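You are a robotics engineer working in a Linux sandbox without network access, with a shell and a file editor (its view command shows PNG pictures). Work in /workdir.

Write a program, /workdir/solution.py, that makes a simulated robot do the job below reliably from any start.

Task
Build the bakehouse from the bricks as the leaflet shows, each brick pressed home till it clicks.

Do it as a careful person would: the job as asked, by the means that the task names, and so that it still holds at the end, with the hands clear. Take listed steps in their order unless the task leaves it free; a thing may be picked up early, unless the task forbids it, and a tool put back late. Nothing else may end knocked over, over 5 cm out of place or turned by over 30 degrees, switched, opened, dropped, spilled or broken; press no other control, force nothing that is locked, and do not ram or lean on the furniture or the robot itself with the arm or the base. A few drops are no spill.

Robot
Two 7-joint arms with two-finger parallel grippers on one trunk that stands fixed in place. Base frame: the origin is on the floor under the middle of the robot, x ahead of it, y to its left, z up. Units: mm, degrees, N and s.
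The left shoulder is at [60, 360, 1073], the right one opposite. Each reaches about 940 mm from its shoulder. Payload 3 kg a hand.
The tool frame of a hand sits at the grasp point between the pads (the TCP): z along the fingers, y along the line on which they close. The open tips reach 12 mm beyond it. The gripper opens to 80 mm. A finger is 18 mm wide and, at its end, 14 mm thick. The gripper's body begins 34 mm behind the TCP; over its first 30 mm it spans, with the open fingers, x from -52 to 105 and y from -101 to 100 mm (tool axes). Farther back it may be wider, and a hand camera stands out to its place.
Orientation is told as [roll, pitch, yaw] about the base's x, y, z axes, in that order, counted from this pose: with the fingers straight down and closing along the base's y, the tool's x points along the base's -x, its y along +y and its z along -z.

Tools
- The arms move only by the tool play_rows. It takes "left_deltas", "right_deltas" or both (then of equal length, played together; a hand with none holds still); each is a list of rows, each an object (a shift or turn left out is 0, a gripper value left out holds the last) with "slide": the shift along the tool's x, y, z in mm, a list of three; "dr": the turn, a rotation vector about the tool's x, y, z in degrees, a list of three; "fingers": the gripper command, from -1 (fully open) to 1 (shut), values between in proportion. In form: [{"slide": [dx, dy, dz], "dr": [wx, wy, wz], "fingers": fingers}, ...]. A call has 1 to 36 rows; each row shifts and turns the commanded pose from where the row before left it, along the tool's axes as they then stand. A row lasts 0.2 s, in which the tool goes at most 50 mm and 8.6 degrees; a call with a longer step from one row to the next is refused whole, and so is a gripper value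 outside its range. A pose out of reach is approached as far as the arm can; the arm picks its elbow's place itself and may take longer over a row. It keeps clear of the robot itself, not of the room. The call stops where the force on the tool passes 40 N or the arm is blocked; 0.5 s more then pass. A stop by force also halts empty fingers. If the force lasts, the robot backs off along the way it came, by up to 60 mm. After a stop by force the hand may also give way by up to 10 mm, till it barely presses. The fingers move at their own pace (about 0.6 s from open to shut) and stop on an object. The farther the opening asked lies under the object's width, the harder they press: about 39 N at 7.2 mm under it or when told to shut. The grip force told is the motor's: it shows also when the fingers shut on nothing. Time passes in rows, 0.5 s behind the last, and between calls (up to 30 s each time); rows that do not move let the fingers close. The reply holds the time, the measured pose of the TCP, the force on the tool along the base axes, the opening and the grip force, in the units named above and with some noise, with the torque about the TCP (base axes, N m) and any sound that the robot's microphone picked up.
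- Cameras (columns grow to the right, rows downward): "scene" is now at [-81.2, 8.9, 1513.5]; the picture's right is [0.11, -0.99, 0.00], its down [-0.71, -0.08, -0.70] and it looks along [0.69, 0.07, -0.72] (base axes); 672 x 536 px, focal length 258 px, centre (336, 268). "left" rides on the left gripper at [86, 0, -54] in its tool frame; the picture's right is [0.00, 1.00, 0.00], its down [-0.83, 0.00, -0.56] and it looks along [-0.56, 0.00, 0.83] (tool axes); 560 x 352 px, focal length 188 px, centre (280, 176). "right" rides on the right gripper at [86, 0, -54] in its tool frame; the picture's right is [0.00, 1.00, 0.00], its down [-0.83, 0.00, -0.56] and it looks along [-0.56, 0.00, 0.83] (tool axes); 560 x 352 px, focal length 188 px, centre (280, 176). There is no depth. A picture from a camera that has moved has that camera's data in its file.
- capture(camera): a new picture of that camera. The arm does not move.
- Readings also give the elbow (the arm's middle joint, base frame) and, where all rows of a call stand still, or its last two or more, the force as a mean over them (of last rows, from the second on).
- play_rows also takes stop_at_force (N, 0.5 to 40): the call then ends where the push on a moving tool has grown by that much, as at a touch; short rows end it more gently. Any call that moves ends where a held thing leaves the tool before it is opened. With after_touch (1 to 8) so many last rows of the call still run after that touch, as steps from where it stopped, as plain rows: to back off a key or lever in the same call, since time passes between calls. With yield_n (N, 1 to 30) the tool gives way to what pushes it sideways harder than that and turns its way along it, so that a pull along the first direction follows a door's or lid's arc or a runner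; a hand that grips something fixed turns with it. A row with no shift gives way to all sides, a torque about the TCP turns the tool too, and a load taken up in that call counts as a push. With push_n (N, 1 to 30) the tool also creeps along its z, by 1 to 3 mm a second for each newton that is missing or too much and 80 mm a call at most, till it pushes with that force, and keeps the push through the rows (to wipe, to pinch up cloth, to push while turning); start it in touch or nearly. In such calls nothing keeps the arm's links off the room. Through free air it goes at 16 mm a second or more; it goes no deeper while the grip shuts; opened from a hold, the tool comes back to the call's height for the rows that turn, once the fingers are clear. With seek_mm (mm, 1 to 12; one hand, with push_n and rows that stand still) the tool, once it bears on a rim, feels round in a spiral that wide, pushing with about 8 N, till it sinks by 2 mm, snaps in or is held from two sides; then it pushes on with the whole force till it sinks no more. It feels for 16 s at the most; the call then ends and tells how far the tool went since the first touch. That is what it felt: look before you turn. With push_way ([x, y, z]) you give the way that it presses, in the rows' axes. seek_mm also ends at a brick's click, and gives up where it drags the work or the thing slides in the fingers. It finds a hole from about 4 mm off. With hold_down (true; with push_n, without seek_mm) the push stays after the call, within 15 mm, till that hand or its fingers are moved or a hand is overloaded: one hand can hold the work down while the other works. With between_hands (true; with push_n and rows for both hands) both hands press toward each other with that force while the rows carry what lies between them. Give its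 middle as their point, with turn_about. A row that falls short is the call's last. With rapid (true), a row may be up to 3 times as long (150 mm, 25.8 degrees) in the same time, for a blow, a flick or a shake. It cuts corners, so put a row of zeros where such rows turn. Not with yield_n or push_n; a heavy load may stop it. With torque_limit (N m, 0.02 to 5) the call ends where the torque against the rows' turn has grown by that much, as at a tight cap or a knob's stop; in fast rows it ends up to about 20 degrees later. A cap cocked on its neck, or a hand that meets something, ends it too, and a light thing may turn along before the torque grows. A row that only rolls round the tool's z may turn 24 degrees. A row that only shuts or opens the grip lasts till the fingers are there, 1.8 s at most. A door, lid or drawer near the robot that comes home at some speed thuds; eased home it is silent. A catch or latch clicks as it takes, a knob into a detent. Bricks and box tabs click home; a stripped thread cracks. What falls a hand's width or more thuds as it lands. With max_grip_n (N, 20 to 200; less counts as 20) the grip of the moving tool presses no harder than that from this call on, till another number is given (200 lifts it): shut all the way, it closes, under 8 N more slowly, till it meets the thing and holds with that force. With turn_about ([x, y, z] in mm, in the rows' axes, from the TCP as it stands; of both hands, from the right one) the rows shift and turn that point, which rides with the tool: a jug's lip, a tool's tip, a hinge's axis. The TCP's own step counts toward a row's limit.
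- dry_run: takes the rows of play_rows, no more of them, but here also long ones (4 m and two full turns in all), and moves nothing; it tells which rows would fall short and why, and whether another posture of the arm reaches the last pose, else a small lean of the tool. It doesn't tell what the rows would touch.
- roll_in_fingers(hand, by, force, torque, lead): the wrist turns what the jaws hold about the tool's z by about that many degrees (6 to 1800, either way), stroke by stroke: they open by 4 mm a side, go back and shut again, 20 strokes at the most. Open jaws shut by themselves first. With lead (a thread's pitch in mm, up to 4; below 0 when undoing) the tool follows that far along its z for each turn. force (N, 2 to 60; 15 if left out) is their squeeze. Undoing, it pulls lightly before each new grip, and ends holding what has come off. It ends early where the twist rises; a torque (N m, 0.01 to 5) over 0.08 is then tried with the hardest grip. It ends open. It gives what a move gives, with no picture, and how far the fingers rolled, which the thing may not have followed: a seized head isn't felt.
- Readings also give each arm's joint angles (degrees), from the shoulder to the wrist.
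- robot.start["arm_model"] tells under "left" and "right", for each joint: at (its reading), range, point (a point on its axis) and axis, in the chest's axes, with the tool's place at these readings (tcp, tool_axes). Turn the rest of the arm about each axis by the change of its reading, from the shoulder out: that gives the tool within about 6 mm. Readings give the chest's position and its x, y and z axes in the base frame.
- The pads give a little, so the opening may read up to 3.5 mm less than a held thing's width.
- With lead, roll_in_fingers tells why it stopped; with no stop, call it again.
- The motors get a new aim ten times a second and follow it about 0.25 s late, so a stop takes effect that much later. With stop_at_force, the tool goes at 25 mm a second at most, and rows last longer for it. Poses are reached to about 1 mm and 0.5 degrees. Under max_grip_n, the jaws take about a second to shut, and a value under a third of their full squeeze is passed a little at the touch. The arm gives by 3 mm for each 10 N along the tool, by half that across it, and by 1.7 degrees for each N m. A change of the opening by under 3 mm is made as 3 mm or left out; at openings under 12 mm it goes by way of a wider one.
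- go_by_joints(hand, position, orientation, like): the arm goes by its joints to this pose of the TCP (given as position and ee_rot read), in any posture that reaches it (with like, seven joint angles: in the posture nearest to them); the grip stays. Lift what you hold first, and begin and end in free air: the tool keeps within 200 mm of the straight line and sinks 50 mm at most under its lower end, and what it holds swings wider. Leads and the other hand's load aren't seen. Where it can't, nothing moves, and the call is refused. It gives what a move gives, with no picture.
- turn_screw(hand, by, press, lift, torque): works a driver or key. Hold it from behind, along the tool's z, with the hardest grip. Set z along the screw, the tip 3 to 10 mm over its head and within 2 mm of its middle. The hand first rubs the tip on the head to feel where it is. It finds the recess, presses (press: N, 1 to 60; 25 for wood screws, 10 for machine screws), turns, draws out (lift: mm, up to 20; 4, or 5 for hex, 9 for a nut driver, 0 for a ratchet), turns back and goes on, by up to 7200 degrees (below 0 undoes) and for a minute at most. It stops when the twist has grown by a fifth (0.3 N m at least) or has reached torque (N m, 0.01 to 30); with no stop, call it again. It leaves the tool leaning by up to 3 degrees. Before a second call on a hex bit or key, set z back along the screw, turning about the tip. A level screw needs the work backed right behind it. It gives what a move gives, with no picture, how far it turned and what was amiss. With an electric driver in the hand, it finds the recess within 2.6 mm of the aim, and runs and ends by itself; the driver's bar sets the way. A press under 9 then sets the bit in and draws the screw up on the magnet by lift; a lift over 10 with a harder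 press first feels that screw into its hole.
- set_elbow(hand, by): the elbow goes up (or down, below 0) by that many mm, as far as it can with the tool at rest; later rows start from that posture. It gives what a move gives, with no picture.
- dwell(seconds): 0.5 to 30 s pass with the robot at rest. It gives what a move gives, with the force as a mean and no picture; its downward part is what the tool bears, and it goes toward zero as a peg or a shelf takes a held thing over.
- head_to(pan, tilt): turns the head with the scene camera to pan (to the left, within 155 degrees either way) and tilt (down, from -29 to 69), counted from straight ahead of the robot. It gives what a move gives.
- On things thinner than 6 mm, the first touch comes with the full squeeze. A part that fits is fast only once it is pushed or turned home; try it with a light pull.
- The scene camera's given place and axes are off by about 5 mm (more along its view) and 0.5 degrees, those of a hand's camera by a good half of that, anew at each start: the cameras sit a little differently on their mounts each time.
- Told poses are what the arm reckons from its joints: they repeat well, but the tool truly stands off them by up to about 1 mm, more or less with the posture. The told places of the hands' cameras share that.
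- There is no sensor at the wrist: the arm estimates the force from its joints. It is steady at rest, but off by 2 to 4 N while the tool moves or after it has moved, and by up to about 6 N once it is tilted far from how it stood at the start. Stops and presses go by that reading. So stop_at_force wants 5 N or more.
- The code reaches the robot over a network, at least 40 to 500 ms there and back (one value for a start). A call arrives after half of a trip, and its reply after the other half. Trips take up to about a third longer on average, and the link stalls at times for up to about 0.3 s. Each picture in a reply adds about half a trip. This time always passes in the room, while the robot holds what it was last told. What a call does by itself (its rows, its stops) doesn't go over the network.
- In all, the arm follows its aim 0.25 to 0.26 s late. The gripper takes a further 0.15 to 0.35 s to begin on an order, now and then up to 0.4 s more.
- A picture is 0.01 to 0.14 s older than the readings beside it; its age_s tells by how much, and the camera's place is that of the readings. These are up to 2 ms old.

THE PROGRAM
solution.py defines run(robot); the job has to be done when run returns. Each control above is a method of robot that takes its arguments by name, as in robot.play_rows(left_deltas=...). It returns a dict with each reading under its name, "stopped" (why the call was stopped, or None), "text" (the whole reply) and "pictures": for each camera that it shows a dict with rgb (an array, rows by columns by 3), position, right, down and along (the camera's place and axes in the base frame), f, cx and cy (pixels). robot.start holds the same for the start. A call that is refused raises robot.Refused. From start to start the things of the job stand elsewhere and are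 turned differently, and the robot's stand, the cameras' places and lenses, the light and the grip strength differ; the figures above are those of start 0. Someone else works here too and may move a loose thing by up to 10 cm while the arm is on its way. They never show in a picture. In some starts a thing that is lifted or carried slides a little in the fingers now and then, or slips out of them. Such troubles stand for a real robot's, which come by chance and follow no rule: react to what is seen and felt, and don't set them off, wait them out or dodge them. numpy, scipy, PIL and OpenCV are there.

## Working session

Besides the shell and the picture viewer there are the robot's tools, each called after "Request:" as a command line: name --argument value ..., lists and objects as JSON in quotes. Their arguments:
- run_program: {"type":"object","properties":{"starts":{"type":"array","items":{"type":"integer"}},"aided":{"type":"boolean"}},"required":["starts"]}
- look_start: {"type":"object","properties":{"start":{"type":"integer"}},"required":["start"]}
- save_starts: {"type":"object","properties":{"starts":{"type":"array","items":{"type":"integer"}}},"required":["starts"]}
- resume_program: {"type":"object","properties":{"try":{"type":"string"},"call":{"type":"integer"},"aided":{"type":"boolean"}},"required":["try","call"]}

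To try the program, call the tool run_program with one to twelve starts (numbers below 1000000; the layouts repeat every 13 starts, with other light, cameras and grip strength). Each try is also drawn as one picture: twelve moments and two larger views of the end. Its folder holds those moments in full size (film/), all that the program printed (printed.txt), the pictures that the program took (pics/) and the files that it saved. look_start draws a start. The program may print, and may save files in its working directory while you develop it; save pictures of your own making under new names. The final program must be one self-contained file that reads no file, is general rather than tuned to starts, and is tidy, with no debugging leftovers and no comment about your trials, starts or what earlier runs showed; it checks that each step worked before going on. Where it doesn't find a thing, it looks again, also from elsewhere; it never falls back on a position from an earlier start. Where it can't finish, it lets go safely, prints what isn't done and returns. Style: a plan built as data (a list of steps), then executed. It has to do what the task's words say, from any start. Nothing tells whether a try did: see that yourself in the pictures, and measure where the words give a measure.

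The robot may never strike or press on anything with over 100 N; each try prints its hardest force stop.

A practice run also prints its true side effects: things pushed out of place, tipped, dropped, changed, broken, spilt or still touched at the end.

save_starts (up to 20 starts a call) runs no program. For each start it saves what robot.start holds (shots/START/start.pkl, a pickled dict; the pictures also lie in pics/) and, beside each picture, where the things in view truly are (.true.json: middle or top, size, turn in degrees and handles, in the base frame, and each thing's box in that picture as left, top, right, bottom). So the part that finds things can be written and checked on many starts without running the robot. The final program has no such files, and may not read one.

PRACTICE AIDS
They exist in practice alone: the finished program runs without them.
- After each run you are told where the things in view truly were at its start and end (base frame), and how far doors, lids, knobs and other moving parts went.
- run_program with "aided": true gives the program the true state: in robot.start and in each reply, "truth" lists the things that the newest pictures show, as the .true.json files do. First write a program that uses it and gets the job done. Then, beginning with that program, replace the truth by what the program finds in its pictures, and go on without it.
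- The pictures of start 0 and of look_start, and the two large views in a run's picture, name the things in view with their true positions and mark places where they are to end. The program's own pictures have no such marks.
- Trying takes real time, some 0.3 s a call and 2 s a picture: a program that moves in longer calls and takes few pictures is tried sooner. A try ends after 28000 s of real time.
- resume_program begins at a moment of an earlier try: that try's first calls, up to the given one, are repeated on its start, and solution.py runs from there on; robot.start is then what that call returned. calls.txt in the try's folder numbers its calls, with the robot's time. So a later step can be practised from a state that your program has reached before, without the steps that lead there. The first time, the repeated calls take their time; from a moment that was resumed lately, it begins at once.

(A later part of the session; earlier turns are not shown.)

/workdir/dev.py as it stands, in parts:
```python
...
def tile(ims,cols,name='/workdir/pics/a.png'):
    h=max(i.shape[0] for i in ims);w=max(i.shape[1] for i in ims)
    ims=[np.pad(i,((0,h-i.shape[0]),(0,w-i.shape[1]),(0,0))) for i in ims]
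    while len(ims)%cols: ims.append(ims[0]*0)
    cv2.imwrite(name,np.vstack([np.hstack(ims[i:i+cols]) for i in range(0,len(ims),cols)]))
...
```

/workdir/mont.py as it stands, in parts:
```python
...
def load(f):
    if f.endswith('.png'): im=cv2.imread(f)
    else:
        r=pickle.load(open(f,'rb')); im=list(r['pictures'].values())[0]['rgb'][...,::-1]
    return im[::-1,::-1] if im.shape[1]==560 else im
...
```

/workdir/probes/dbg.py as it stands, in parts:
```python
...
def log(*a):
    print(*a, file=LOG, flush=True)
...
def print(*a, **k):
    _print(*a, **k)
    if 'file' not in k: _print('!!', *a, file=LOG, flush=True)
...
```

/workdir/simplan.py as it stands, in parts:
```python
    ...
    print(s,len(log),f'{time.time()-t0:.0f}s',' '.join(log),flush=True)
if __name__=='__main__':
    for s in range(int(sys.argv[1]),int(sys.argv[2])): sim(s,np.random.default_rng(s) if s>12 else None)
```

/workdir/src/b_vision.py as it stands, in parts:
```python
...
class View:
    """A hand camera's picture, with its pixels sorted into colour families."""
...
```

```bash
cd /workdir && grep -H "left the tool" runs/024_*/log.txt | cut -c1-150; echo; grep -H TILTED runs/024_*/log.txt | sed 's/at \[.*TILTED//' | cut -c1-200 | head -40; echo; grep -H 'load \[' runs/024_*/log.txt | python -c "
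import sys,re
for l in sys.stdin:
    v=[float(x) for x in re.findall(r'-?\d+\.\d*',l.split('load')[1])]
    if abs(v[0])>2.5 or abs(v[2])>0.5 or abs(v[4])>.5 or v[6]>0.75: print(l.strip()[9:])
"
```

```text
runs/024_start2/log.txt:   play c661 r 17  at [ 771.2 -315.4  860.8] off [212.1  -82.28   0.3   -0.09  -0.44  66.18] F [-1.1, -0.6, 0.8] w 0.0 stopped
runs/024_start2/log.txt:   play c816 r 17  at [ 638.7 -307.7  857.9] off [166.13  52.01   0.69  -0.37   0.01 -54.84] F [0.1, -2.2, 0.3] w 0.0 stopped 
runs/024_start4/log.txt:   play c139 l 13  at [684.3  43.1 795.3] off [163.76   1.18  -1.57   0.13   0.44 -40.91] F [0.5, 2.6, 0.0] w 0.0 stopped in r
runs/024_start4/log.txt:   play c313 l 19  at [828.6 236.9 852.9] off [-139.5   365.07   36.29    5.67    0.04   20.29] F [-1.6, -0.2, -0.1] w 0.0 sto

runs/024_start0/log.txt:  look v105 c577 right  [('white two-by-six arch ', [631.0, -198.0, 779.0], 2), ('white two-by-two brick', [627.0, -229.0, 799.0], 2), ('white two-by-two brick', [634.0, -166.0
runs/024_start0/log.txt:  look v106 c579 right  [('white two-by-six arch ', [631.0, -198.0, 779.0], 2), ('white two-by-two brick', [627.0, -229.0, 799.0], 2), ('white two-by-two brick', [634.0, -166.0
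runs/024_start0/log.txt:  look v120 c653 right  [('red two-by-three slope', [643.0, -193.0, 908.0], 35)]
runs/024_start0/log.txt:  look v126 c678 right  [('red two-by-three slope', [643.0, -191.0, 909.0], 36)]
runs/024_start0/log.txt:  look v132 c703 right  [('red two-by-three slope', [643.0, -193.0, 909.0], 35)]
runs/024_start0/log.txt:  look v138 c728 right  [('red two-by-three slope', [643.0, -193.0, 910.0], 35)]
runs/024_start10/log.txt:  look v072 c348 left  [('red two-by-three slope', [631.0, 43.0, 854.0], 3)]
runs/024_start10/log.txt:  look v074 c354 left  [('red two-by-three slope', [632.0, 43.0, 829.0], 4)]
runs/024_start10/log.txt:  look v078 c389 left  [('red two-by-three slope', [632.0, 43.0, 853.0], 3)]
runs/024_start10/log.txt:  look v079 c392 left  [('red two-by-three slope', [633.0, 43.0, 828.0], 3)]
runs/024_start12/log.txt:  look v085 c405 left  [('white round brick', [732.0, 38.0, 870.0], 3)]
runs/024_start2/log.txt:  look v186 c723 right  [('red two-by-three slope', [699.0, -61.0, 828.0], 5)]
runs/024_start2/log.txt:  look v210 c948 left  [('white round brick', [708.0, -111.0, 870.0], 4)]
runs/024_start2/log.txt:  look v211 c959 right  [('white round brick', [708.0, -112.0, 861.0], 6)]
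runs/024_start3/log.txt:  look v085 c441 left  [('white round brick', [671.0, -67.0, 893.0], 4)]
runs/024_start3/log.txt:  look v086 c444 left  [('white round brick', [673.0, -68.0, 869.0], 3)]
runs/024_start4/log.txt:  look v085 c374 right  [('red two-by-three slope', [629.0, -121.0, 828.0], 4)]
runs/024_start4/log.txt:  look v098 c445 right  [('brown two-by-two brick', [751.0, -175.0, 787.0], 4)]
runs/024_start4/log.txt:  look v099 c448 right  [('brown two-by-two brick', [749.0, -175.0, 766.0], 3)]
runs/024_start4/log.txt:  look v103 c472 left  [('white round brick', [681.0, -115.0, 869.0], 3)]
runs/024_start4/log.txt:  look v108 c506 right  [('yellow two-by-two slop', [717.0, -184.0, 910.0], 20)]
runs/024_start5/log.txt:  look v027 c82 right  [('white round brick', [584.0, 74.0, 783.0], 2)]
runs/024_start5/log.txt:  look v056 c190 right  [('grey two-by-two brick', [726.0, -254.0, 910.0], 49)]
runs/024_start5/log.txt:  look v069 c229 right  [('grey two-by-two brick', [680.0, 72.0, 909.0], 50)]
runs/024_start5/log.txt:  look v078 c374 right  [('grey two-by-two brick', [680.0, 72.0, 908.0], 51)]
runs/024_start5/log.txt:  look v087 c508 right  [('grey two-by-two brick', [679.0, 73.0, 908.0], 50)]
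runs/024_start5/log.txt:  look v096 c648 right  [('grey two-by-two brick', [678.0, 72.0, 908.0], 51)]
runs/024_start5/log.txt:  look v105 c791 right  [('grey two-by-two brick', [670.0, 62.0, 908.0], 35)]
runs/024_start5/log.txt:  look v114 c939 right  [('grey two-by-two brick', [669.0, 66.0, 908.0], 36)]
runs/024_start5/log.txt:  look v123 c1086 right  [('grey two-by-two brick', [667.0, 63.0, 910.0], 36)]
runs/024_start6/log.txt:  look v022 c59 right  [('grey two-by-two brick', [687.0, -9.0, 787.0], 3)]
runs/024_start6/log.txt:  look v023 c61 right  [('grey two-by-two brick', [644.0, -166.0, 782.0], 3)]
runs/024_start6/log.txt:  look v082 c438 left  [('white round brick', [756.0, -18.0, 895.0], 3)]
runs/024_start6/log.txt:  look v083 c441 left  [('white round brick', [756.0, -18.0, 871.0], 4)]
runs/024_start7/log.txt:  look v046 c197 right  [('grey two-by-two brick', [612.0, 116.0, 759.0], 3)]
runs/024_start7/log.txt:  look v146 c601 right  [('black two-by-two brick', [796.0, -241.0, 784.0], 2)]
runs/024_start7/log.txt:  look v157 c713 left  [('white round brick', [651.0, 127.0, 894.0], 3)]
runs/024_start7/log.txt:  look v158 c716 left  [('white round brick', [652.0, 126.0, 870.0], 5)]
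runs/024_start7/log.txt:  look v159 c728 left  [('white round brick', [651.0, 125.0, 861.0], 3)]
runs/024_start8/log.txt:  look v115 c494 left  [('brown two-by-two brick', [731.0, 127.0, 790.0], 3)]

start0/log.txt:  load [ 2.97 -0.15  0.    0.   -0.    0.08] 0.72
start0/log.txt:  load [ 3.33  0.12  0.    0.    0.   -0.49] 0.65
start0/log.txt:  load [ 3.2  -0.14  0.   -0.    0.   -0.28] 0.56
start0/log.txt:  load [ 3.27 -0.2   0.    0.    0.   -0.05] 0.62
start0/log.txt:  load [ 2.4  -0.22 -0.   -0.    0.   -0.29] 0.8
start0/log.txt:  load [ 2.07  0.21  0.    0.   -0.    0.72] 0.76
start0/log.txt:  load [ 2.1   0.16  0.    0.   -0.    0.8 ] 0.83
start0/log.txt:  load [ 2.05  0.28  0.    0.   -0.    0.78] 0.84
start0/log.txt:  load [ 2.97 -0.24  0.    0.    0.   -0.07] 0.63
start0/log.txt:  load [ 2.38 -0.1   0.   -0.   -0.    0.64] 0.79
start0/log.txt:  load [ 2.32 -0.23 -0.    0.    0.    0.09] 0.87
start0/log.txt:  load [ 3.32  0.01 -4.29  0.09 -0.02  0.04] 0.71
start0/log.txt:  load [ 2.6  -0.14 -4.74  0.03  0.74 -0.23] 0.71
start0/log.txt:  load [-2.75  0.01 -0.   -0.    0.    0.13] 0.48
start0/log.txt:  load [-2.82 -0.02 -0.    0.    0.    0.14] 0.47
start0/log.txt:  load [ 2.72 -0.25 -0.    0.    0.   -0.55] 0.54
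start0/log.txt:  load [-2.59  0.17  0.   -0.    0.    0.16] 0.59
start0/log.txt:  load [-3.83  0.13  0.    0.   -0.   -0.18] 0.59
start0/log.txt:  load [ 4.22 -0.31  0.   -0.    0.   -0.08] 0.55
start0/log.txt:  load [ 4.2  -0.27 -0.    0.    0.    0.06] 0.6
start0/log.txt:  load [ 2.7  -0.27 -0.   -0.   -0.   -0.04] 0.56
start0/log.txt:  load [ 2.83 -0.36 -0.   -0.    0.   -0.29] 0.6
start0/log.txt:  load [ 3.68 -0.29  0.   -0.   -0.   -0.02] 0.54
start0/log.txt:  load [ 3.72 -0.24  0.    0.    0.    0.2 ] 0.59
start0/log.txt:  load [ 3.13 -0.14 -0.   -0.   -0.    0.31] 0.58
start0/log.txt:  load [ 3.12 -0.28  0.    0.   -0.    0.09] 0.61
start10/log.txt:  load [ 1.03 -0.02 -0.01  0.01 -2.37 -0.32] 0.48
start10/log.txt:  load [ 1.27  0.01  0.24  0.07 -2.79 -0.27] 0.48
start10/log.txt:  load [ 1.34 -0.04  0.28  0.02 -2.4  -0.3 ] 0.47
start10/log.txt:  load [ 0.34  0.16  0.58 -0.07 -2.24  0.11] 0.47
start10/log.txt:  load [ 0.3   0.15  0.61 -0.12 -2.25  0.2 ] 0.45
start10/log.txt:  load [ 0.25  0.12  0.55 -0.2  -2.85  0.27] 0.49
start10/log.txt:  load [-1.2   0.15 -0.23  0.02  2.68 -0.13] 0.57
start12/log.txt:  load [ 0.78 -0.13 -1.48  0.04  2.51 -0.  ] 0.56
start12/log.txt:  load [ 0.86 -0.14 -1.79  0.09  3.67 -0.  ] 0.48
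start2/log.txt:  load [ 1.42 -0.01 -0.    0.   -0.   -0.38] 0.76
start2/log.txt:  load [-1.08  0.21 -0.   -0.   -0.    0.01] 0.77
start2/log.txt:  load [-1.8   0.13  0.   -0.   -0.    0.15] 0.82
start2/log.txt:  load [ 0.05 -0.14  0.   -0.    0.   -0.14] 0.83
start2/log.txt:  load [ 0.28  0.07 -2.94 -0.04  4.78 -0.03] 0.68
start2/log.txt:  load [ 1.39 -0.24 -3.6  -0.04  5.02  0.06] 0.81
start2/log.txt:  load [-0.52  0.08 -4.59  0.04  4.97 -0.2 ] 0.6
start2/log.txt:  load [-0.33  0.08 -5.05  0.15  5.11 -0.26] 0.69
start2/log.txt:  load [ 0.26 -0.07 -0.    0.   -0.   -0.23] 0.78
start2/log.txt:  load [ 0.44 -0.31  0.   -0.    0.   -0.08] 0.78
start2/log.txt:  load [ 0.42 -0.27 -0.    0.    0.    0.19] 0.8
start2/log.txt:  load [-2.03  0.33  0.   -0.    0.    0.3 ] 0.81
start2/log.txt:  load [-1.11  0.16  0.   -0.    0.   -0.08] 0.87
start2/log.txt:  load [ 0.85 -0.08 -2.23  0.02  3.8   0.  ] 0.54
start2/log.txt:  load [ 1.95 -0.11 -3.62 -0.02  4.11  0.  ] 0.48
start2/log.txt:  load [ 1.86 -0.08 -0.    0.   -0.    0.28] 0.76
start2/log.txt:  load [ 1.76 -0.08 -0.   -0.   -0.    0.1 ] 0.77
start3/log.txt:  load [ 0.91 -0.12  0.52  0.02  3.79 -0.  ] 0.63
start3/log.txt:  load [ 2.54 -0.22 -0.83  0.05  2.76 -0.  ] 0.62
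start3/log.txt:  load [ 2.17 -0.13 -1.05  0.08  4.26 -0.  ] 0.45
start4/log.txt:  load [2.7  0.06 0.   0.   0.   0.01] 0.5
start4/log.txt:  load [-1.1   0.32 -0.3  -0.05  4.51  0.13] 0.63
start4/log.txt:  load [ 0.49  0.01 -3.92  0.01 -1.08  0.31] 0.61
start4/log.txt:  load [ 0.36 -0.06 -3.55  0.15 -2.81  0.11] 0.51
start4/log.txt:  load [ 0.99  0.24 -0.72 -0.03  2.47  0.  ] 0.48
start4/log.txt:  load [ 1.15  0.06 -0.9  -0.11  2.86  0.  ] 0.45
start5/log.txt:  load [ 0.63  0.03 -2.1   0.04  2.28 -0.  ] 0.68
start5/log.txt:  load [-2.68  0.06  0.   -0.   -0.   -0.27] 0.87
start5/log.txt:  load [-1.17  0.52  0.    0.   -0.    0.26] 0.8
start5/log.txt:  load [-0.55 -0.01  0.   -0.    0.   -0.09] 0.81
start5/log.txt:  load [-0.51  0.16  0.    0.    0.   -0.01] 0.77
start5/log.txt:  load [-0.48  0.12 -0.    0.    0.   -0.02] 0.79
start5/log.txt:  load [-0.9   0.15  0.    0.   -0.   -0.14] 0.78
start5/log.txt:  load [-2.73  0.11 -0.    0.   -0.    0.17] 0.67
start5/log.txt:  load [-0.66  0.08 -0.   -0.    0.   -0.41] 0.77
start5/log.txt:  load [ 0.26 -0.02 -0.   -0.    0.   -0.08] 0.81
start5/log.txt:  load [-1.26  0.05  0.   -0.    0.   -0.15] 0.8
start5/log.txt:  load [ 0.14  0.02 -0.   -0.    0.   -0.14] 0.77
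start5/log.txt:  load [-1.76  0.13  0.    0.   -0.    0.16] 0.82
start5/log.txt:  load [-2.13  0.13  0.   -0.    0.    0.13] 0.81
start5/log.txt:  load [-1.85  0.12 -0.    0.    0.   -0.11] 0.86
start5/log.txt:  load [-2.22  0.04  0.    0.    0.    0.14] 0.79
start5/log.txt:  load [-2.03  0.15 -0.    0.    0.    0.  ] 0.81
start5/log.txt:  load [-1.2   0.07 -0.   -0.   -0.    0.23] 0.8
start5/log.txt:  load [-1.14  0.11  0.   -0.    0.    0.22] 0.8
start6/log.txt:  load [ 0.29 -0.13 -1.98  0.01  3.43 -0.  ] 0.69
start6/log.txt:  load [ 0.79 -0.12 -2.99 -0.05  4.09  0.  ] 0.5
start6/log.txt:  load [-0.05 -0.09 -1.76 -0.09  3.26  0.  ] 0.47
start7/log.txt:  load [ 2.78  0.16  0.   -0.    0.    0.19] 0.59
start7/log.txt:  load [ 2.59  0.18 -0.    0.   -0.    0.15] 0.48
start7/log.txt:  load [ 2.57  0.19  0.   -0.   -0.    0.18] 0.44
start7/log.txt:  load [ 0.39  0.13 -2.68  0.    0.06  0.34] 0.49
start7/log.txt:  load [ 0.55  0.15 -2.6  -0.1  -0.91  0.33] 0.5
start7/log.txt:  load [ 0.33  0.19 -3.74 -0.04 -1.07  0.38] 0.67
start7/log.txt:  load [ 0.2   0.14 -3.62 -0.02 -0.79  0.55] 0.47
start7/log.txt:  load [ 1.1   0.16 -2.27 -0.08 -2.14  0.07] 0.73
start7/log.txt:  load [ 1.44  0.23 -2.28 -0.1   0.51  0.04] 0.52
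start7/log.txt:  load [ 1.77  0.19 -1.33  0.02  3.32 -0.  ] 0.6
start7/log.txt:  load [ 2.86  0.16 -2.48  0.07  4.89 -0.  ] 0.56
start7/log.txt:  load [ 2.94  0.08 -2.78  0.08  5.61 -0.  ] 0.48
start8/log.txt:  load [-1.1   0.26  0.   -0.    0.   -0.15] 0.78
start8/log.txt:  load [-3.16  0.3   0.    0.    0.    0.01] 0.64
start8/log.txt:  load [-1.28  0.21  0.19 -0.08  3.09 -0.02] 0.68
start8/log.txt:  load [ 0.83  0.17 -2.12 -0.01  2.96 -0.  ] 0.62
start8/log.txt:  load [ 1.74  0.11 -3.94 -0.06  5.7   0.  ] 0.44
start8/log.txt:  load [ 1.65  0.1  -4.15 -0.12  6.84  0.01] 0.42
```

```bash
cd /workdir && cat > t18.py <<'P'
from dev import *
def lv(s,n,run=24):
    d=pickle.load(open(f'/workdir/runs/{run:03d}_start{s}/v{n:03d}.pkl','rb'))
    return View(d['pic'],d['mount'],d['width']),d
if __name__=='__main__':
    ims=[]
    for a in sys.argv[1:]:
        s,n=map(int,a.split(':')[-2:]); v,d=lv(s,n,int(a.split(':')[0]) if a.count(':')==2 else 24)
        im=np.ascontiguousarray(v.rgb[::-1,::-1,::-1].astype(np.uint8)); cv2.putText(im,a,(5,15),0,.5,(0,255,255),1); ims.append(im)
    tile(ims,3 if len(ims)>4 else 2)
P
python t18.py 0:33 10:106 11:47 2:57 5:35 5:36 7:47 8:35 8:89
```

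```text
(no output)
```

View /workdir/pics/a.png

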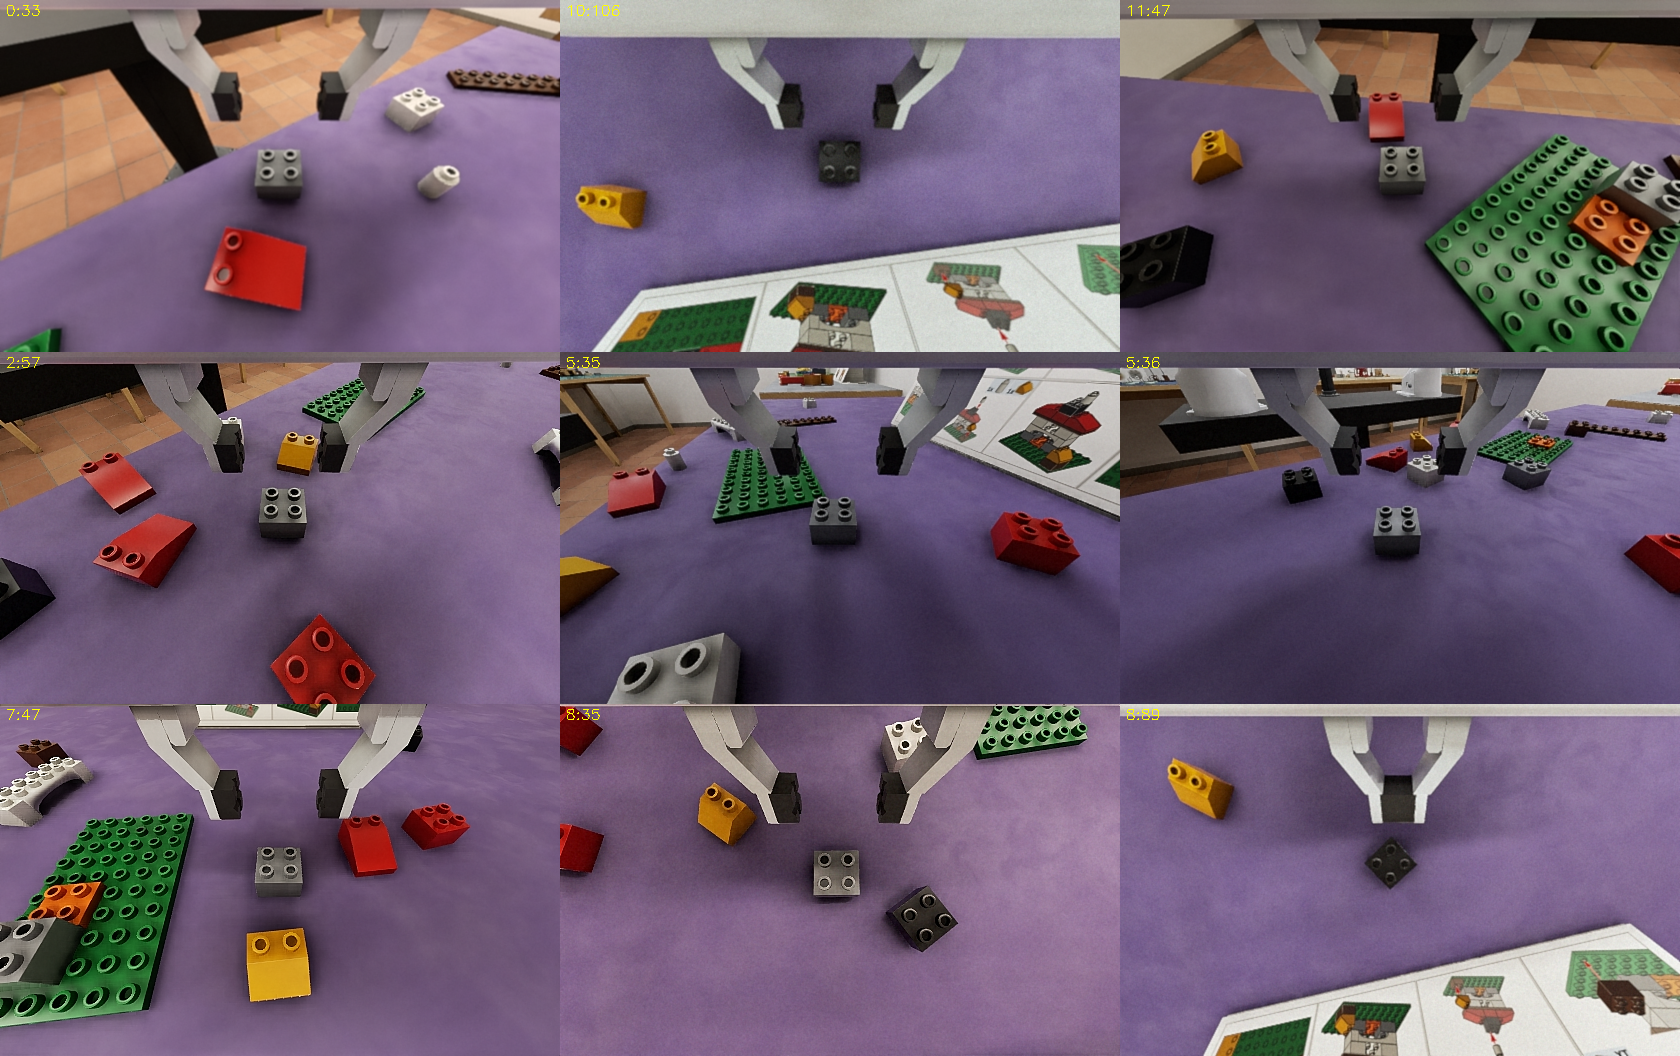

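```bash
cd /workdir && awk '/v034/,/v070/' runs/024_start5/log.txt | grep -v 'bear\|settled\|max_grip' | cut -c1-170 | head -90
```

```text
  look v034 c130 left at [711.3  54.5 824.5] -82 t 330.4 cpu 49 J [22, 48, 4, 84, -4, 49, -55]
  measure green base plate [698.53  37.63 740.11   0.34   0.02 -81.31] 0.58
   play c132 l 6 {'stop_at_force': 7} at [712.1  55.1 775.6] off [-0.78  0.05 -0.5   0.1   0.    0.19] F [-0.8, -0.5, 2.6] w 0.0  
  PUSHED gap -0.6 clicked True bare
STATE c135 built 1 next grey brick
  look v035 c138 right at [760.7 -90.4 809.8] 81 t 352.8 cpu 52 J [19, 52, 0, 80, 20, 42, -75]
  examine black brick -> black brick [759.24 -72.79 739.36   0.     0.    -9.62] 0.28 | grey two-by-two brick [759.0, -74.0, 752.0] 80.0
  look v036 c140 right at [ 769.4 -255.1  814. ] 146 t 358.0 cpu 53 J [1, 56, 8, 69, 3, 67, -142]
  examine white brick -> white brick [ 757.43 -249.15  738.53    0.      0.    -32.47] 0.3 | grey two-by-two brick [759.0, -250.0, 752.0] 58.0
  look v037 c143 left at [655.5 494.  916.9] -167 t 370.1 cpu 53 J [-11, 19, -6, 134, -27, -9, -156]
  look v038 c145 left at [668.7 319.9 915.4] 176 t 374.1 cpu 54 J [6, 19, -8, 134, -30, -9, -153]
  look v039 c147 left at [641.9 152.9 914.8] 160 t 377.9 cpu 55 J [20, 20, -6, 132, -33, -8, -151]
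  look v040 c150 right at [ 655.2 -493.8  915.7] 168 t 393.1 cpu 56 J [-12, 19, -5, 135, -25, -10, -158]
  look v041 c152 right at [ 668.1 -320.9  914.6] -176 t 396.9 cpu 56 J [5, 19, -6, 134, -28, -10, -156]
  look v042 c154 right at [ 641.  -153.1  913.9] -160 t 400.6 cpu 57 J [20, 20, -6, 133, -31, -9, -153]
  look v043 c157 left at [750.8 397.  915.3] -177 t 414.3 cpu 58 J [-9, 29, 3, 118, -24, -2, -159]
  look v044 c159 left at [750.7 227.  914.9] 169 t 418.6 cpu 59 J [3, 30, 5, 115, -25, 0, -159]
  look v045 c161 left at [752.9  55.8 915.3] 156 t 422.6 cpu 60 J [14, 38, 9, 102, -25, 6, -161]
  look v046 c164 right at [ 750.  -397.4  915.3] 177 t 436.3 cpu 61 J [-8, 28, 3, 118, -19, -2, -165]
  look v047 c166 right at [ 749.8 -226.7  914.4] -169 t 440.2 cpu 62 J [4, 30, 4, 115, -24, 0, -160]
  look v048 c168 right at [752.3 -56.2 914.1] -156 t 444.2 cpu 62 J [14, 38, 9, 102, -24, 7, -161]
  look v049 c171 left at [690.2 444.  915.6] -172 t 457.4 cpu 63 J [-8, 22, -2, 130, -15, -7, -167]
  look v050 c173 left at [690.3 274.1 915.6] 173 t 461.3 cpu 64 J [7, 22, -3, 130, -19, -7, -163]
  look v051 c175 left at [692.1 104.  915.2] 158 t 465.9 cpu 65 J [16, 27, 3, 120, -23, -2, -160]
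  look v052 c178 right at [ 690.3 -444.6  915.6] 173 t 479.4 cpu 66 J [-9, 22, -2, 130, -16, -7, -166]
  look v053 c180 right at [ 688.7 -274.4  914.8] -172 t 483.2 cpu 67 J [7, 22, -3, 130, -21, -7, -162]
  look v054 c182 right at [ 690.9 -104.1  914.7] -158 t 486.9 cpu 67 J [16, 27, 3, 120, -25, -2, -159]
PERFORM Carry right grey brick [ 758.38 -247.67  -32.92] tilt 15 step
   play c184 r 9 {'stop_at_force': 7} at [ 758.  -248.4  759.7] off [ 0.41  0.82  1.26  0.32 -0.2   0.08] F [0.5, -0.4, 0.3] w 40.0  
  look v055 c187 right at [ 758.3 -248.1  794.8] 147 t 498.8 cpu 69 J [5, 56, 3, 72, 8, 64, -144]
  load [-2.68  0.06  0.   -0.   -0.   -0.27] 0.87
!! Trying again, since what the fingers hold is no grey brick.
  look v056 c190 right at [ 719.1 -254.5  914.2] -171 t 504.6 cpu 69 J [6, 26, 1, 123, -17, -4, -165] TILTED [('grey two-by-two brick', [726.0, -254.0, 910.0], 49)]
  look v057 c192 right at [ 767.8 -256.1  788.9] -3 t 513.0 cpu 69 J [40, 54, -34, 95, 46, 29, -16]
   play c193 r 9 {'stop_at_force': 7} at [ 767.8 -255.3  760.3] off [-0.72 -0.11 -1.89  0.09 -0.   -0.05] F [0.7, -1.3, 2.2] w 30.8  
  look v058 c201 right at [ 728.2 -261.4  915.4] -172 t 531.7 cpu 70 J [5, 26, 2, 122, -13, -3, -169]
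MAP 740.1 [('red brick', [886.0, -114.0], 1.0), ('white brick', [767.0, 499.0], 1.0), ('black brick', [759.0, -73.0], 0.5), ('long brown plate', [751.0, 289.0], 1.0), ('b
STATE c201 built 1 next grey brick
  look v059 c203 right at [ 764.5 -269.1  813.5] 87 t 539.2 cpu 71 J [15, 48, -13, 87, 34, 48, -103]
  examine black brick -> black brick [ 764.97 -255.24  739.65    0.      0.     -3.12] 0.3 | grey two-by-two brick [765.0, -256.0, 752.0] -93.0
  look v060 c206 left at [655.6 492.9 915.5] -167 t 549.5 cpu 71 J [-12, 19, -3, 136, -10, -10, -171]
  look v061 c208 left at [668.7 319.8 915.2] 176 t 553.2 cpu 72 J [5, 19, -4, 135, -14, -9, -168]
  look v062 c210 left at [642.2 152.4 914.9] 161 t 557.4 cpu 73 J [20, 20, -4, 134, -17, -9, -165]
  look v063 c213 right at [ 655.1 -493.3  915.8] 167 t 571.2 cpu 74 J [-12, 19, -1, 136, -5, -9, -176]
  look v064 c215 right at [ 669.4 -319.6  916. ] -177 t 575.0 cpu 74 J [5, 19, -3, 135, -9, -9, -172]
  look v065 c217 right at [ 643.  -151.8  915.4] -161 t 578.9 cpu 75 J [20, 20, -2, 134, -12, -8, -168]
  look v066 c219 right at [756.1 -87.6 814.1] 79 t 587.1 cpu 76 J [37, 54, -24, 80, 44, 48, -85]
  examine grey brick -> grey brick [759.1  -73.48 740.1    0.     0.    -9.5 ] 0.31 | grey two-by-two brick [759.0, -74.0, 752.0] 80.0
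PERFORM Carry right grey brick [759.1  -73.48  -9.5 ] tilt 15 step
   play c221 r 9 {'stop_at_force': 7} at [758.8 -73.  761. ] off [-0.41  0.38  0.11 -0.3  -0.2   0.39] F [1.6, 0.9, 0.9] w 40.0  
  look v067 c224 right at [758.6 -73.4 795.9] 80 t 596.3 cpu 77 J [37, 58, -23, 76, 44, 48, -85]
  load [-1.17  0.52  0.    0.   -0.    0.26] 0.8
  look v068 c226 right at [706.7  90.6 799.7] 98 t 600.0 cpu 78 J [44, 64, -19, 61, 38, 55, -84]
  measure green base plate None
!! Trying again, since the house isn't where it was.
  look v069 c229 right at [674.6  68.  915.3] -145 t 608.5 cpu 79 J [36, 36, -1, 105, 2, 4, -181] TILTED [('grey two-by-two brick', [680.0, 72.0, 909.0], 50)]
  look v070 c231 right at [ 751.4 -105.   792.4] 20 t 617.3 cpu 80 J [54, 60, -40, 88, 56, 37, -31]
```

```bash
cd /workdir && awk '/v072/,/v078/' runs/024_start5/log.txt | grep -v 'bear\|settled\|max_grip' | cut -c1-150 | head -40; python t18.py 5:55 5:67 5:68 5:74 5:75 5:76
```

```text
  look v072 c242 right at [ 736.7 -110.6  814.2] 20 t 644.8 cpu 82 J [57, 56, -43, 93, 58, 37, -33]
  examine grey brick -> grey brick [ 751.83 -104.8   739.64    0.      0.     20.14] 0.35 | grey two-by-two brick [752.0, -105.0, 752.0] 19.0
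PERFORM Carry right grey brick [ 751.83 -104.8    20.14] tilt 15 step
   play c244 r 9 {'stop_at_force': 7} at [ 751.9 -104.9  761.4] off [-0.13 -0.12 -0.37 -0.24  0.   -0.15] F [-0.6, -0.2, -1.0] w 40.0  
  look v073 c247 right at [ 751.9 -104.9  795.9] 20 t 653.7 cpu 83 J [54, 60, -41, 88, 58, 38, -32]
  load [-0.55 -0.01  0.   -0.    0.   -0.09] 0.81
  look v074 c249 right at [705.5  89.5 800. ] 99 t 658.5 cpu 83 J [48, 65, -25, 62, 45, 56, -87]
  measure green base plate [699.16  37.2  739.26   0.03  -0.08 -81.16] 0.5
  load [-0.51  0.16  0.    0.    0.   -0.01] 0.77
  seat: part off [ 2.07  1.89 32.   -0.   -0.1  -0.15]
   play c251 r 8 {'stop_at_force': 7} at [707.4  89.1 775.6] off [ 0.12  0.07 -0.14 -0.06 -0.    0.15] F [0.8, -0.4, -0.2] w 30.8  
  look v075 c252 right at [707.4  89.1 775.6] 99 t 665.0 cpu 86 J [46, 68, -24, 59, 45, 55, -87]
  measure green base plate [699.14  36.94 739.39   0.13  -0.07 -81.16] 0.47
  load [-1.92  0.08  0.   -0.    0.    0.2 ] 0.74
  seat: part off [ 0.2   0.2   7.6   0.1  -0.    0.09]
  PUSHED gap 3.9 clicked False grey brick tool off home [-1.88  0.16 -3.53  0.31  0.4   0.03]
  PUSHED gap 3.6 clicked False grey brick tool off home [-2.76  0.01 -2.99  0.11 -0.1   0.03]
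  PUSHED gap 3.9 clicked False grey brick tool off home [-0.04  0.25 -4.03 -0.07  0.1  -0.26]
   play c283 r 4  at [706.2  89.2 774.2] off [-1.91  0.98  1.64 -0.19  0.06  0.12] F [-1.2, 0.9, -0.6] w 30.8  
  PUSHED gap 3.8 clicked False grey brick tool off home [-1.63  0.6  -3.5   0.01 -0.    0.03]
  PUSHED gap 3.8 clicked False grey brick tool off home [-1.55 -1.31 -3.52 -0.07  0.1  -0.26]
  PUSHED gap 3.8 clicked False grey brick tool off home [-3.03  0.18 -3.12  0.04 -0.3   0.13]
  look v076 c309 right at [706.4  91.6 798.7] 99 t 771.6 cpu 88 J [47, 66, -25, 61, 44, 56, -86]
  measure green base plate [699.37  38.04 739.23   0.06  -0.02 -81.13] 0.4
  load [-0.35  0.09  0.   -0.    0.   -0.38] 0.72
  seat: part off [ 3.51  1.23 30.7  -0.19 -0.   -0.71]
   play c311 r 8 {'stop_at_force': 7} at [707.8  90.3 776. ] off [-0.62  0.12 -0.35 -0.11 -0.   -0.04] F [1.1, -0.4, -1.3] w 30.8  
  look v077 c312 right at [707.8  90.3 776. ] 99 t 777.4 cpu 90 J [46, 69, -24, 58, 44, 56, -87]
  measure green base plate [699.35  37.87 739.24   0.1   -0.03 -81.15] 0.45
  load [-1.5   0.01  0.    0.   -0.    0.03] 0.7
  seat: part off [ 0.83 -0.15  8.    0.1   0.    0.51]
  PUSHED gap 3.8 clicked False grey brick tool off home [-1.26 -0.39 -3.6   0.11 -0.3   0.02]
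  PUSHED gap 3.8 clicked False grey brick tool off home [-3.06 -0.17 -3.12  0.13 -0.    0.12]
   play c332 r 4  at [708.3  89.5 775.4] off [-2.6  -0.13  0.23 -0.22  0.24 -0.15] F [1.1, -0.3, -1.6] w 30.8  
  PUSHED gap 3.7 clicked False grey brick tool off home [-0.35 -0.45 -3.74  0.08 -0.1  -0.08]
  PUSHED gap 4.1 clicked False grey brick tool off home [-0.97  0.38 -3.99  0.   -0.    0.02]
   play c350 r 1  at [707.   88.9 774.6] off [ 1.31  0.41  2.38  0.06 -0.05  0.09] F [-1.0, -0.6, -2.0] w 30.8  
  PUSHED gap 3.7 clicked False grey brick tool off home [-0.97 -0.85 -3.57  0.03 -0.   -0.27]
  PUSHED gap 3.7 clicked False grey brick tool off home [-2.88  0.15 -3.06  0.18  0.2  -0.08]
!! Trying again, since the grey brick doesn't go onto its studs.
```

View /workdir/pics/a.png

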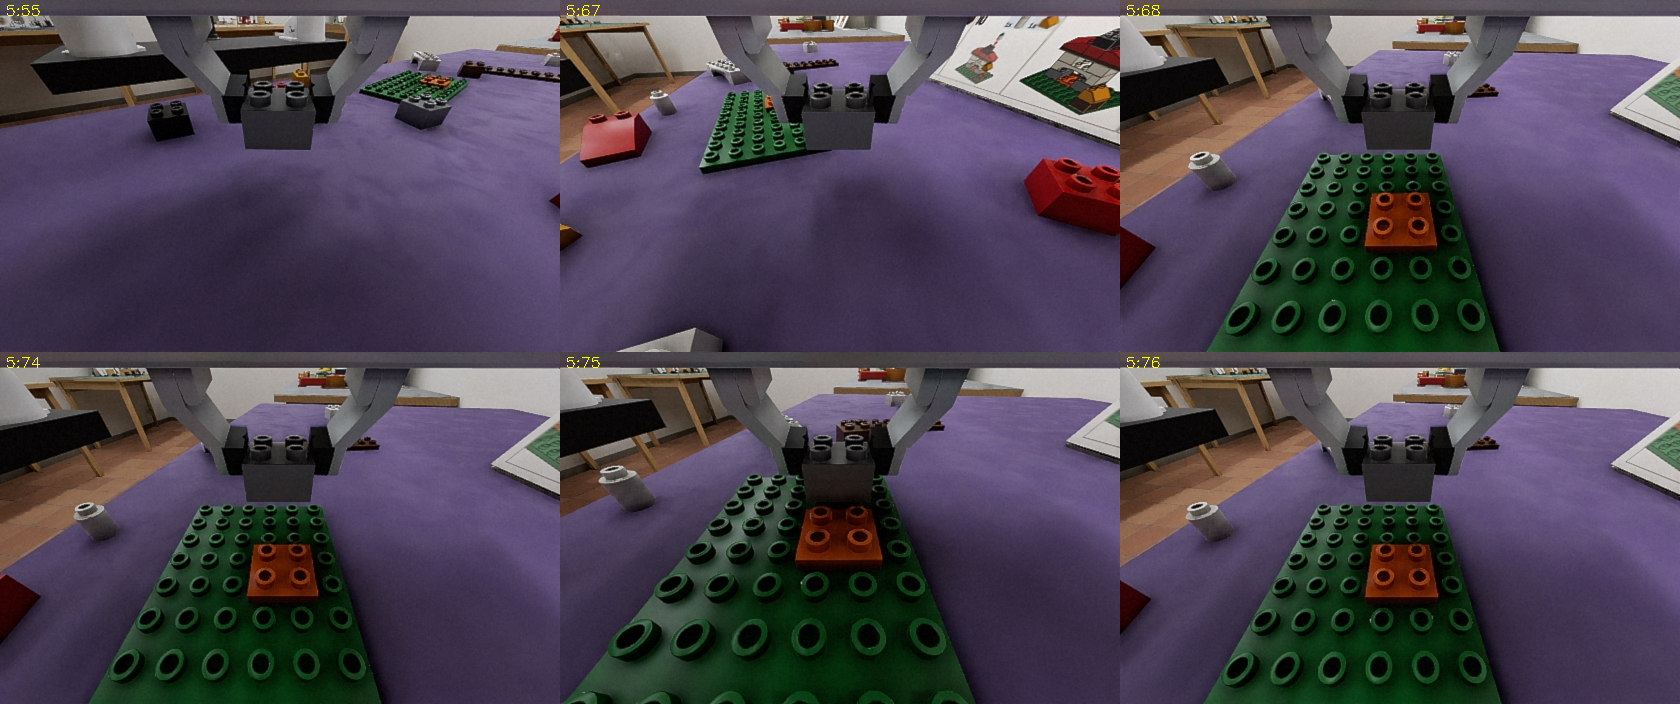

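```bash
cd /workdir && cat > st.py <<'P'
import re,glob,sys
for f in sorted(glob.glob(f'runs/{sys.argv[1]}_*/log.txt')):
    out=[];cur=None
    for l in open(f):
        m=re.match(r'PERFORM (\w+) (\w)\w+ (.*?) \[.*tilt (\d+) (.*)',l)
        if m:
            w=m[3].split(); nm=w[0][:3]+w[-1][:2]
            out.append(f" {m[2]}.{nm}{'/'+m[4] if m[4]!='0' else ''}{'' if m[5]=='step' else '>' if m[1]=='Carry' else '~'}")
        m=re.match(r'  PUSHED gap (\S+) clicked (\w+) (\w+)',l)
        if m: out.append((f"({'P' if m[3]=='bare' else ''}{m[1]}{'c' if m[2]=='True' else ''})") if float(m[1])<3.4 or m[3]=='bare' else 'x')
        if l.startswith('!!'): out.append('!')
        if 'pop' in l and 'heard' in l: out.append('POP')
        if 'left the tool' in l: out.append('SLIP')
    print(f.split('/')[1],re.sub('x{6,}',lambda m:f'x{len(m[0])}',''.join(out)))
P
python st.py 024
```

```text
024_start0  r.yelsl> r.grebr> r.grepl~ l.orapl/15(1.9)(P0.05c) r.grebrx(0.2c)! l.grebr(-0.0c) r.whiarx(0.3c) r.whibr(-0.4c) l.whibr(-1.0c) l.lonpl/15(3.31)(P4.15)(P4.05)x7(-0.75c) r.redbr(2.0c)(P0.05) r.redslx7(-0.0c) r.redsl/45~! r.redsl/45~POP!(P0.45c)(P0.05) r.redsl/45~! r.redsl/45~! r.yelsl~ r.redsl/15> r.redsl! r.redsl! r.redsl! r.redsl!!!!!!
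024_start1  r.orapl(2.1)(P0.35c) r.grebr(-0.0c) r.grebr/15(0.6c) l.whiar> r.whiar(-0.2c) r.whibr(0.1c) l.whibr/25> r.whibrxxx(-0.2c) l.lonpl> r.lonpl(0.2c) r.redbr(0.0c) r.redsl(0.7c) r.redsl(0.1c) r.blabr(-0.1c) r.brobr/15(-0.3c) r.whibrxxxx(-0.0c) r.yelsl/15(0.0c)
024_start10  l.redsl> l.brobr> r.whibr> l.grepl~ l.orapl(1.5)(P0.15c) r.grebr/15(-0.1c) r.grebr/15(-0.3c) r.whiar(-0.0c) r.whibr(0.0c) l.whibr(-0.1c) l.lonpl(2.6)(P0.15c) r.redbr(0.0c) l.redsl/15(2.3)(P4.15)(P4.35)(1.83)(P4.45)(P4.25)(-0.62c) r.redslx(-0.68c)! r.blabr/45~ r.blabr/35>!!!!!!!!!!!
024_start11  r.grebr> l.whibr> r.grepl~ l.orapl/15(1.7)(P0.4c) l.grebr(0.1c)!!!!!!!!!!!!!!!!!!!!
024_start12  l.blabr> l.redsl> l.grepl/25~ l.orapl(2.2)(P-0.3c) l.grebr(-0.1c) r.grebr(-0.0c) r.whiar/15> r.whiar(3.3)(P0.7c) r.whibrxx(0.0c) l.whibr(-0.3c) l.lonpl(0.3c) r.redbr(-0.0c) l.redsl(0.3c) r.redsl(0.3c) l.blabr(0.1c) l.brobr/15(-0.6c) l.whibr(-2.4)(P-0.2c) r.yelsl/15xx(0.4c)
024_start2  r.grepl~ r.yelsl> r.grepl~ l.orapl/15(2.3)(P0.35c) r.grebr/15x8(-0.1c)!!! r.grebr(-0.1c) r.whiar/35~ r.whiarxx(0.4c) r.whibrxx(1.5c) r.whibr(-0.1c) l.lonpl/35> l.lonpl(0.3c) r.redbrSLIP!! r.redbrxx(-0.2c) r.redslx6(2.81c)(P0.05) r.redslSLIP!! r.redslx(0.2c) r.blabr(0.4c) l.brobr/15xxxx(0.9c) l.whibr/15(-4.53)POP(P0.25c)(P-0.05)(P0.15c) r.yelsl/15x9(1.8c)(P0.05)
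024_start3  r.grebr> r.grepl~ l.orapl(2.9)(P-0.15c) r.grebr(0.2c) r.grebr(0.0c) l.whiar(-0.1c) r.whibr(-0.2c) l.whibr(-0.7c) l.lonpl(0.0c) r.redbr/15(-0.1c) r.redsl/35~! r.redsl/35~! r.redsl/35~! r.redsl/35~! r.redsl/35~ r.redsl(0.0c) r.redsl/15(-0.1c) r.blabrxxxx(-1.3c) r.brobr/15(-1.1c) l.whibr(-1.84c)(P0.15) r.yelsl/45~ r.yelsl/25> r.yelsl/15(-0.1c)
024_start4  r.redsl> r.grebr> r.redsl> r.brobr> r.redbr> l.grepl/25~ l.oraplSLIP!! l.orapl(2.1)(P0.35c) r.grebr(-0.1c) r.grebr(-0.1c) l.whiar(-0.1c) l.whibrx(-0.3c) r.whibr(-0.1c) l.lonpl/15SLIP!! l.lonpl/15(-0.1c) l.redbr(0.5c) r.redsl(2.3c)(P-0.15) r.redsl(0.1c) r.blabr(-0.1c) r.brobr/15(0.13c) l.whibr(-1.73c)(P0.15) r.yelsl/15! r.yelsl/15(-0.1c)
024_start5  l.redsl> r.whibr> l.grepl~ l.oraplx(0.5)(P-0.6c) r.grebr/15! r.grebr/15! r.grebr/15x12! r.grebr/15x12! r.grebr/15x12! r.grebrx12! r.grebrx12! r.grebrx12!!!!!!!!!!!!!!
024_start6  r.grebr> r.grepl/35~ r.orapl(1.4)(P0.9c) r.grebr(0.1c) r.grebr(-0.0c) l.whiar(-0.0c) r.whibr(-0.1c) l.whibr/15(0.2c) l.lonpl(0.1c) r.redbr(0.5c) r.redsl(0.2c) r.redsl(-0.1c) r.blabrx6(0.5c) l.brobr> r.brobr/15(0.2c) l.whibr/15(-1.84c)(P0.0) r.yelsl/15(-0.3c)
024_start7  l.whiar> r.redsl> l.grepl/15~ l.orapl(1.6)(P0.0c) r.grebrxxx(0.2)(P1.0c)!! r.grebr(-0.6c) l.whiar(0.1c) r.whibrxxx(2.98)(P0.1c) l.whibr(0.2c) l.lonpl(0.5c) r.redbrxx(-0.0c) r.redsl(0.4c) r.redslx(P0.2) r.blabr/45> r.blabrx6(1.3c) l.brobr/15(-0.1c) l.whibr(-1.92)(P-0.1c) l.yelsl/15(-0.1c)
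024_start8  l.brobr> l.grepl~ r.orapl(2.2)(P0.05c) r.grebr(-0.2c)! r.grebr/25> l.grebr(0.3c) l.whiar(0.3c) l.whibr(0.0c) l.whibr(0.1c) l.lonpl(0.7c) r.redbr(0.0c) r.redsl(0.7c) l.redslxx(0.5c) l.blabr/45~! l.blabr/15xx(0.3c) l.brobr/15(0.1c) l.whibr/15(-4.63)(P-0.05c) r.yelsl> l.yelsl/15(-0.1c)
```

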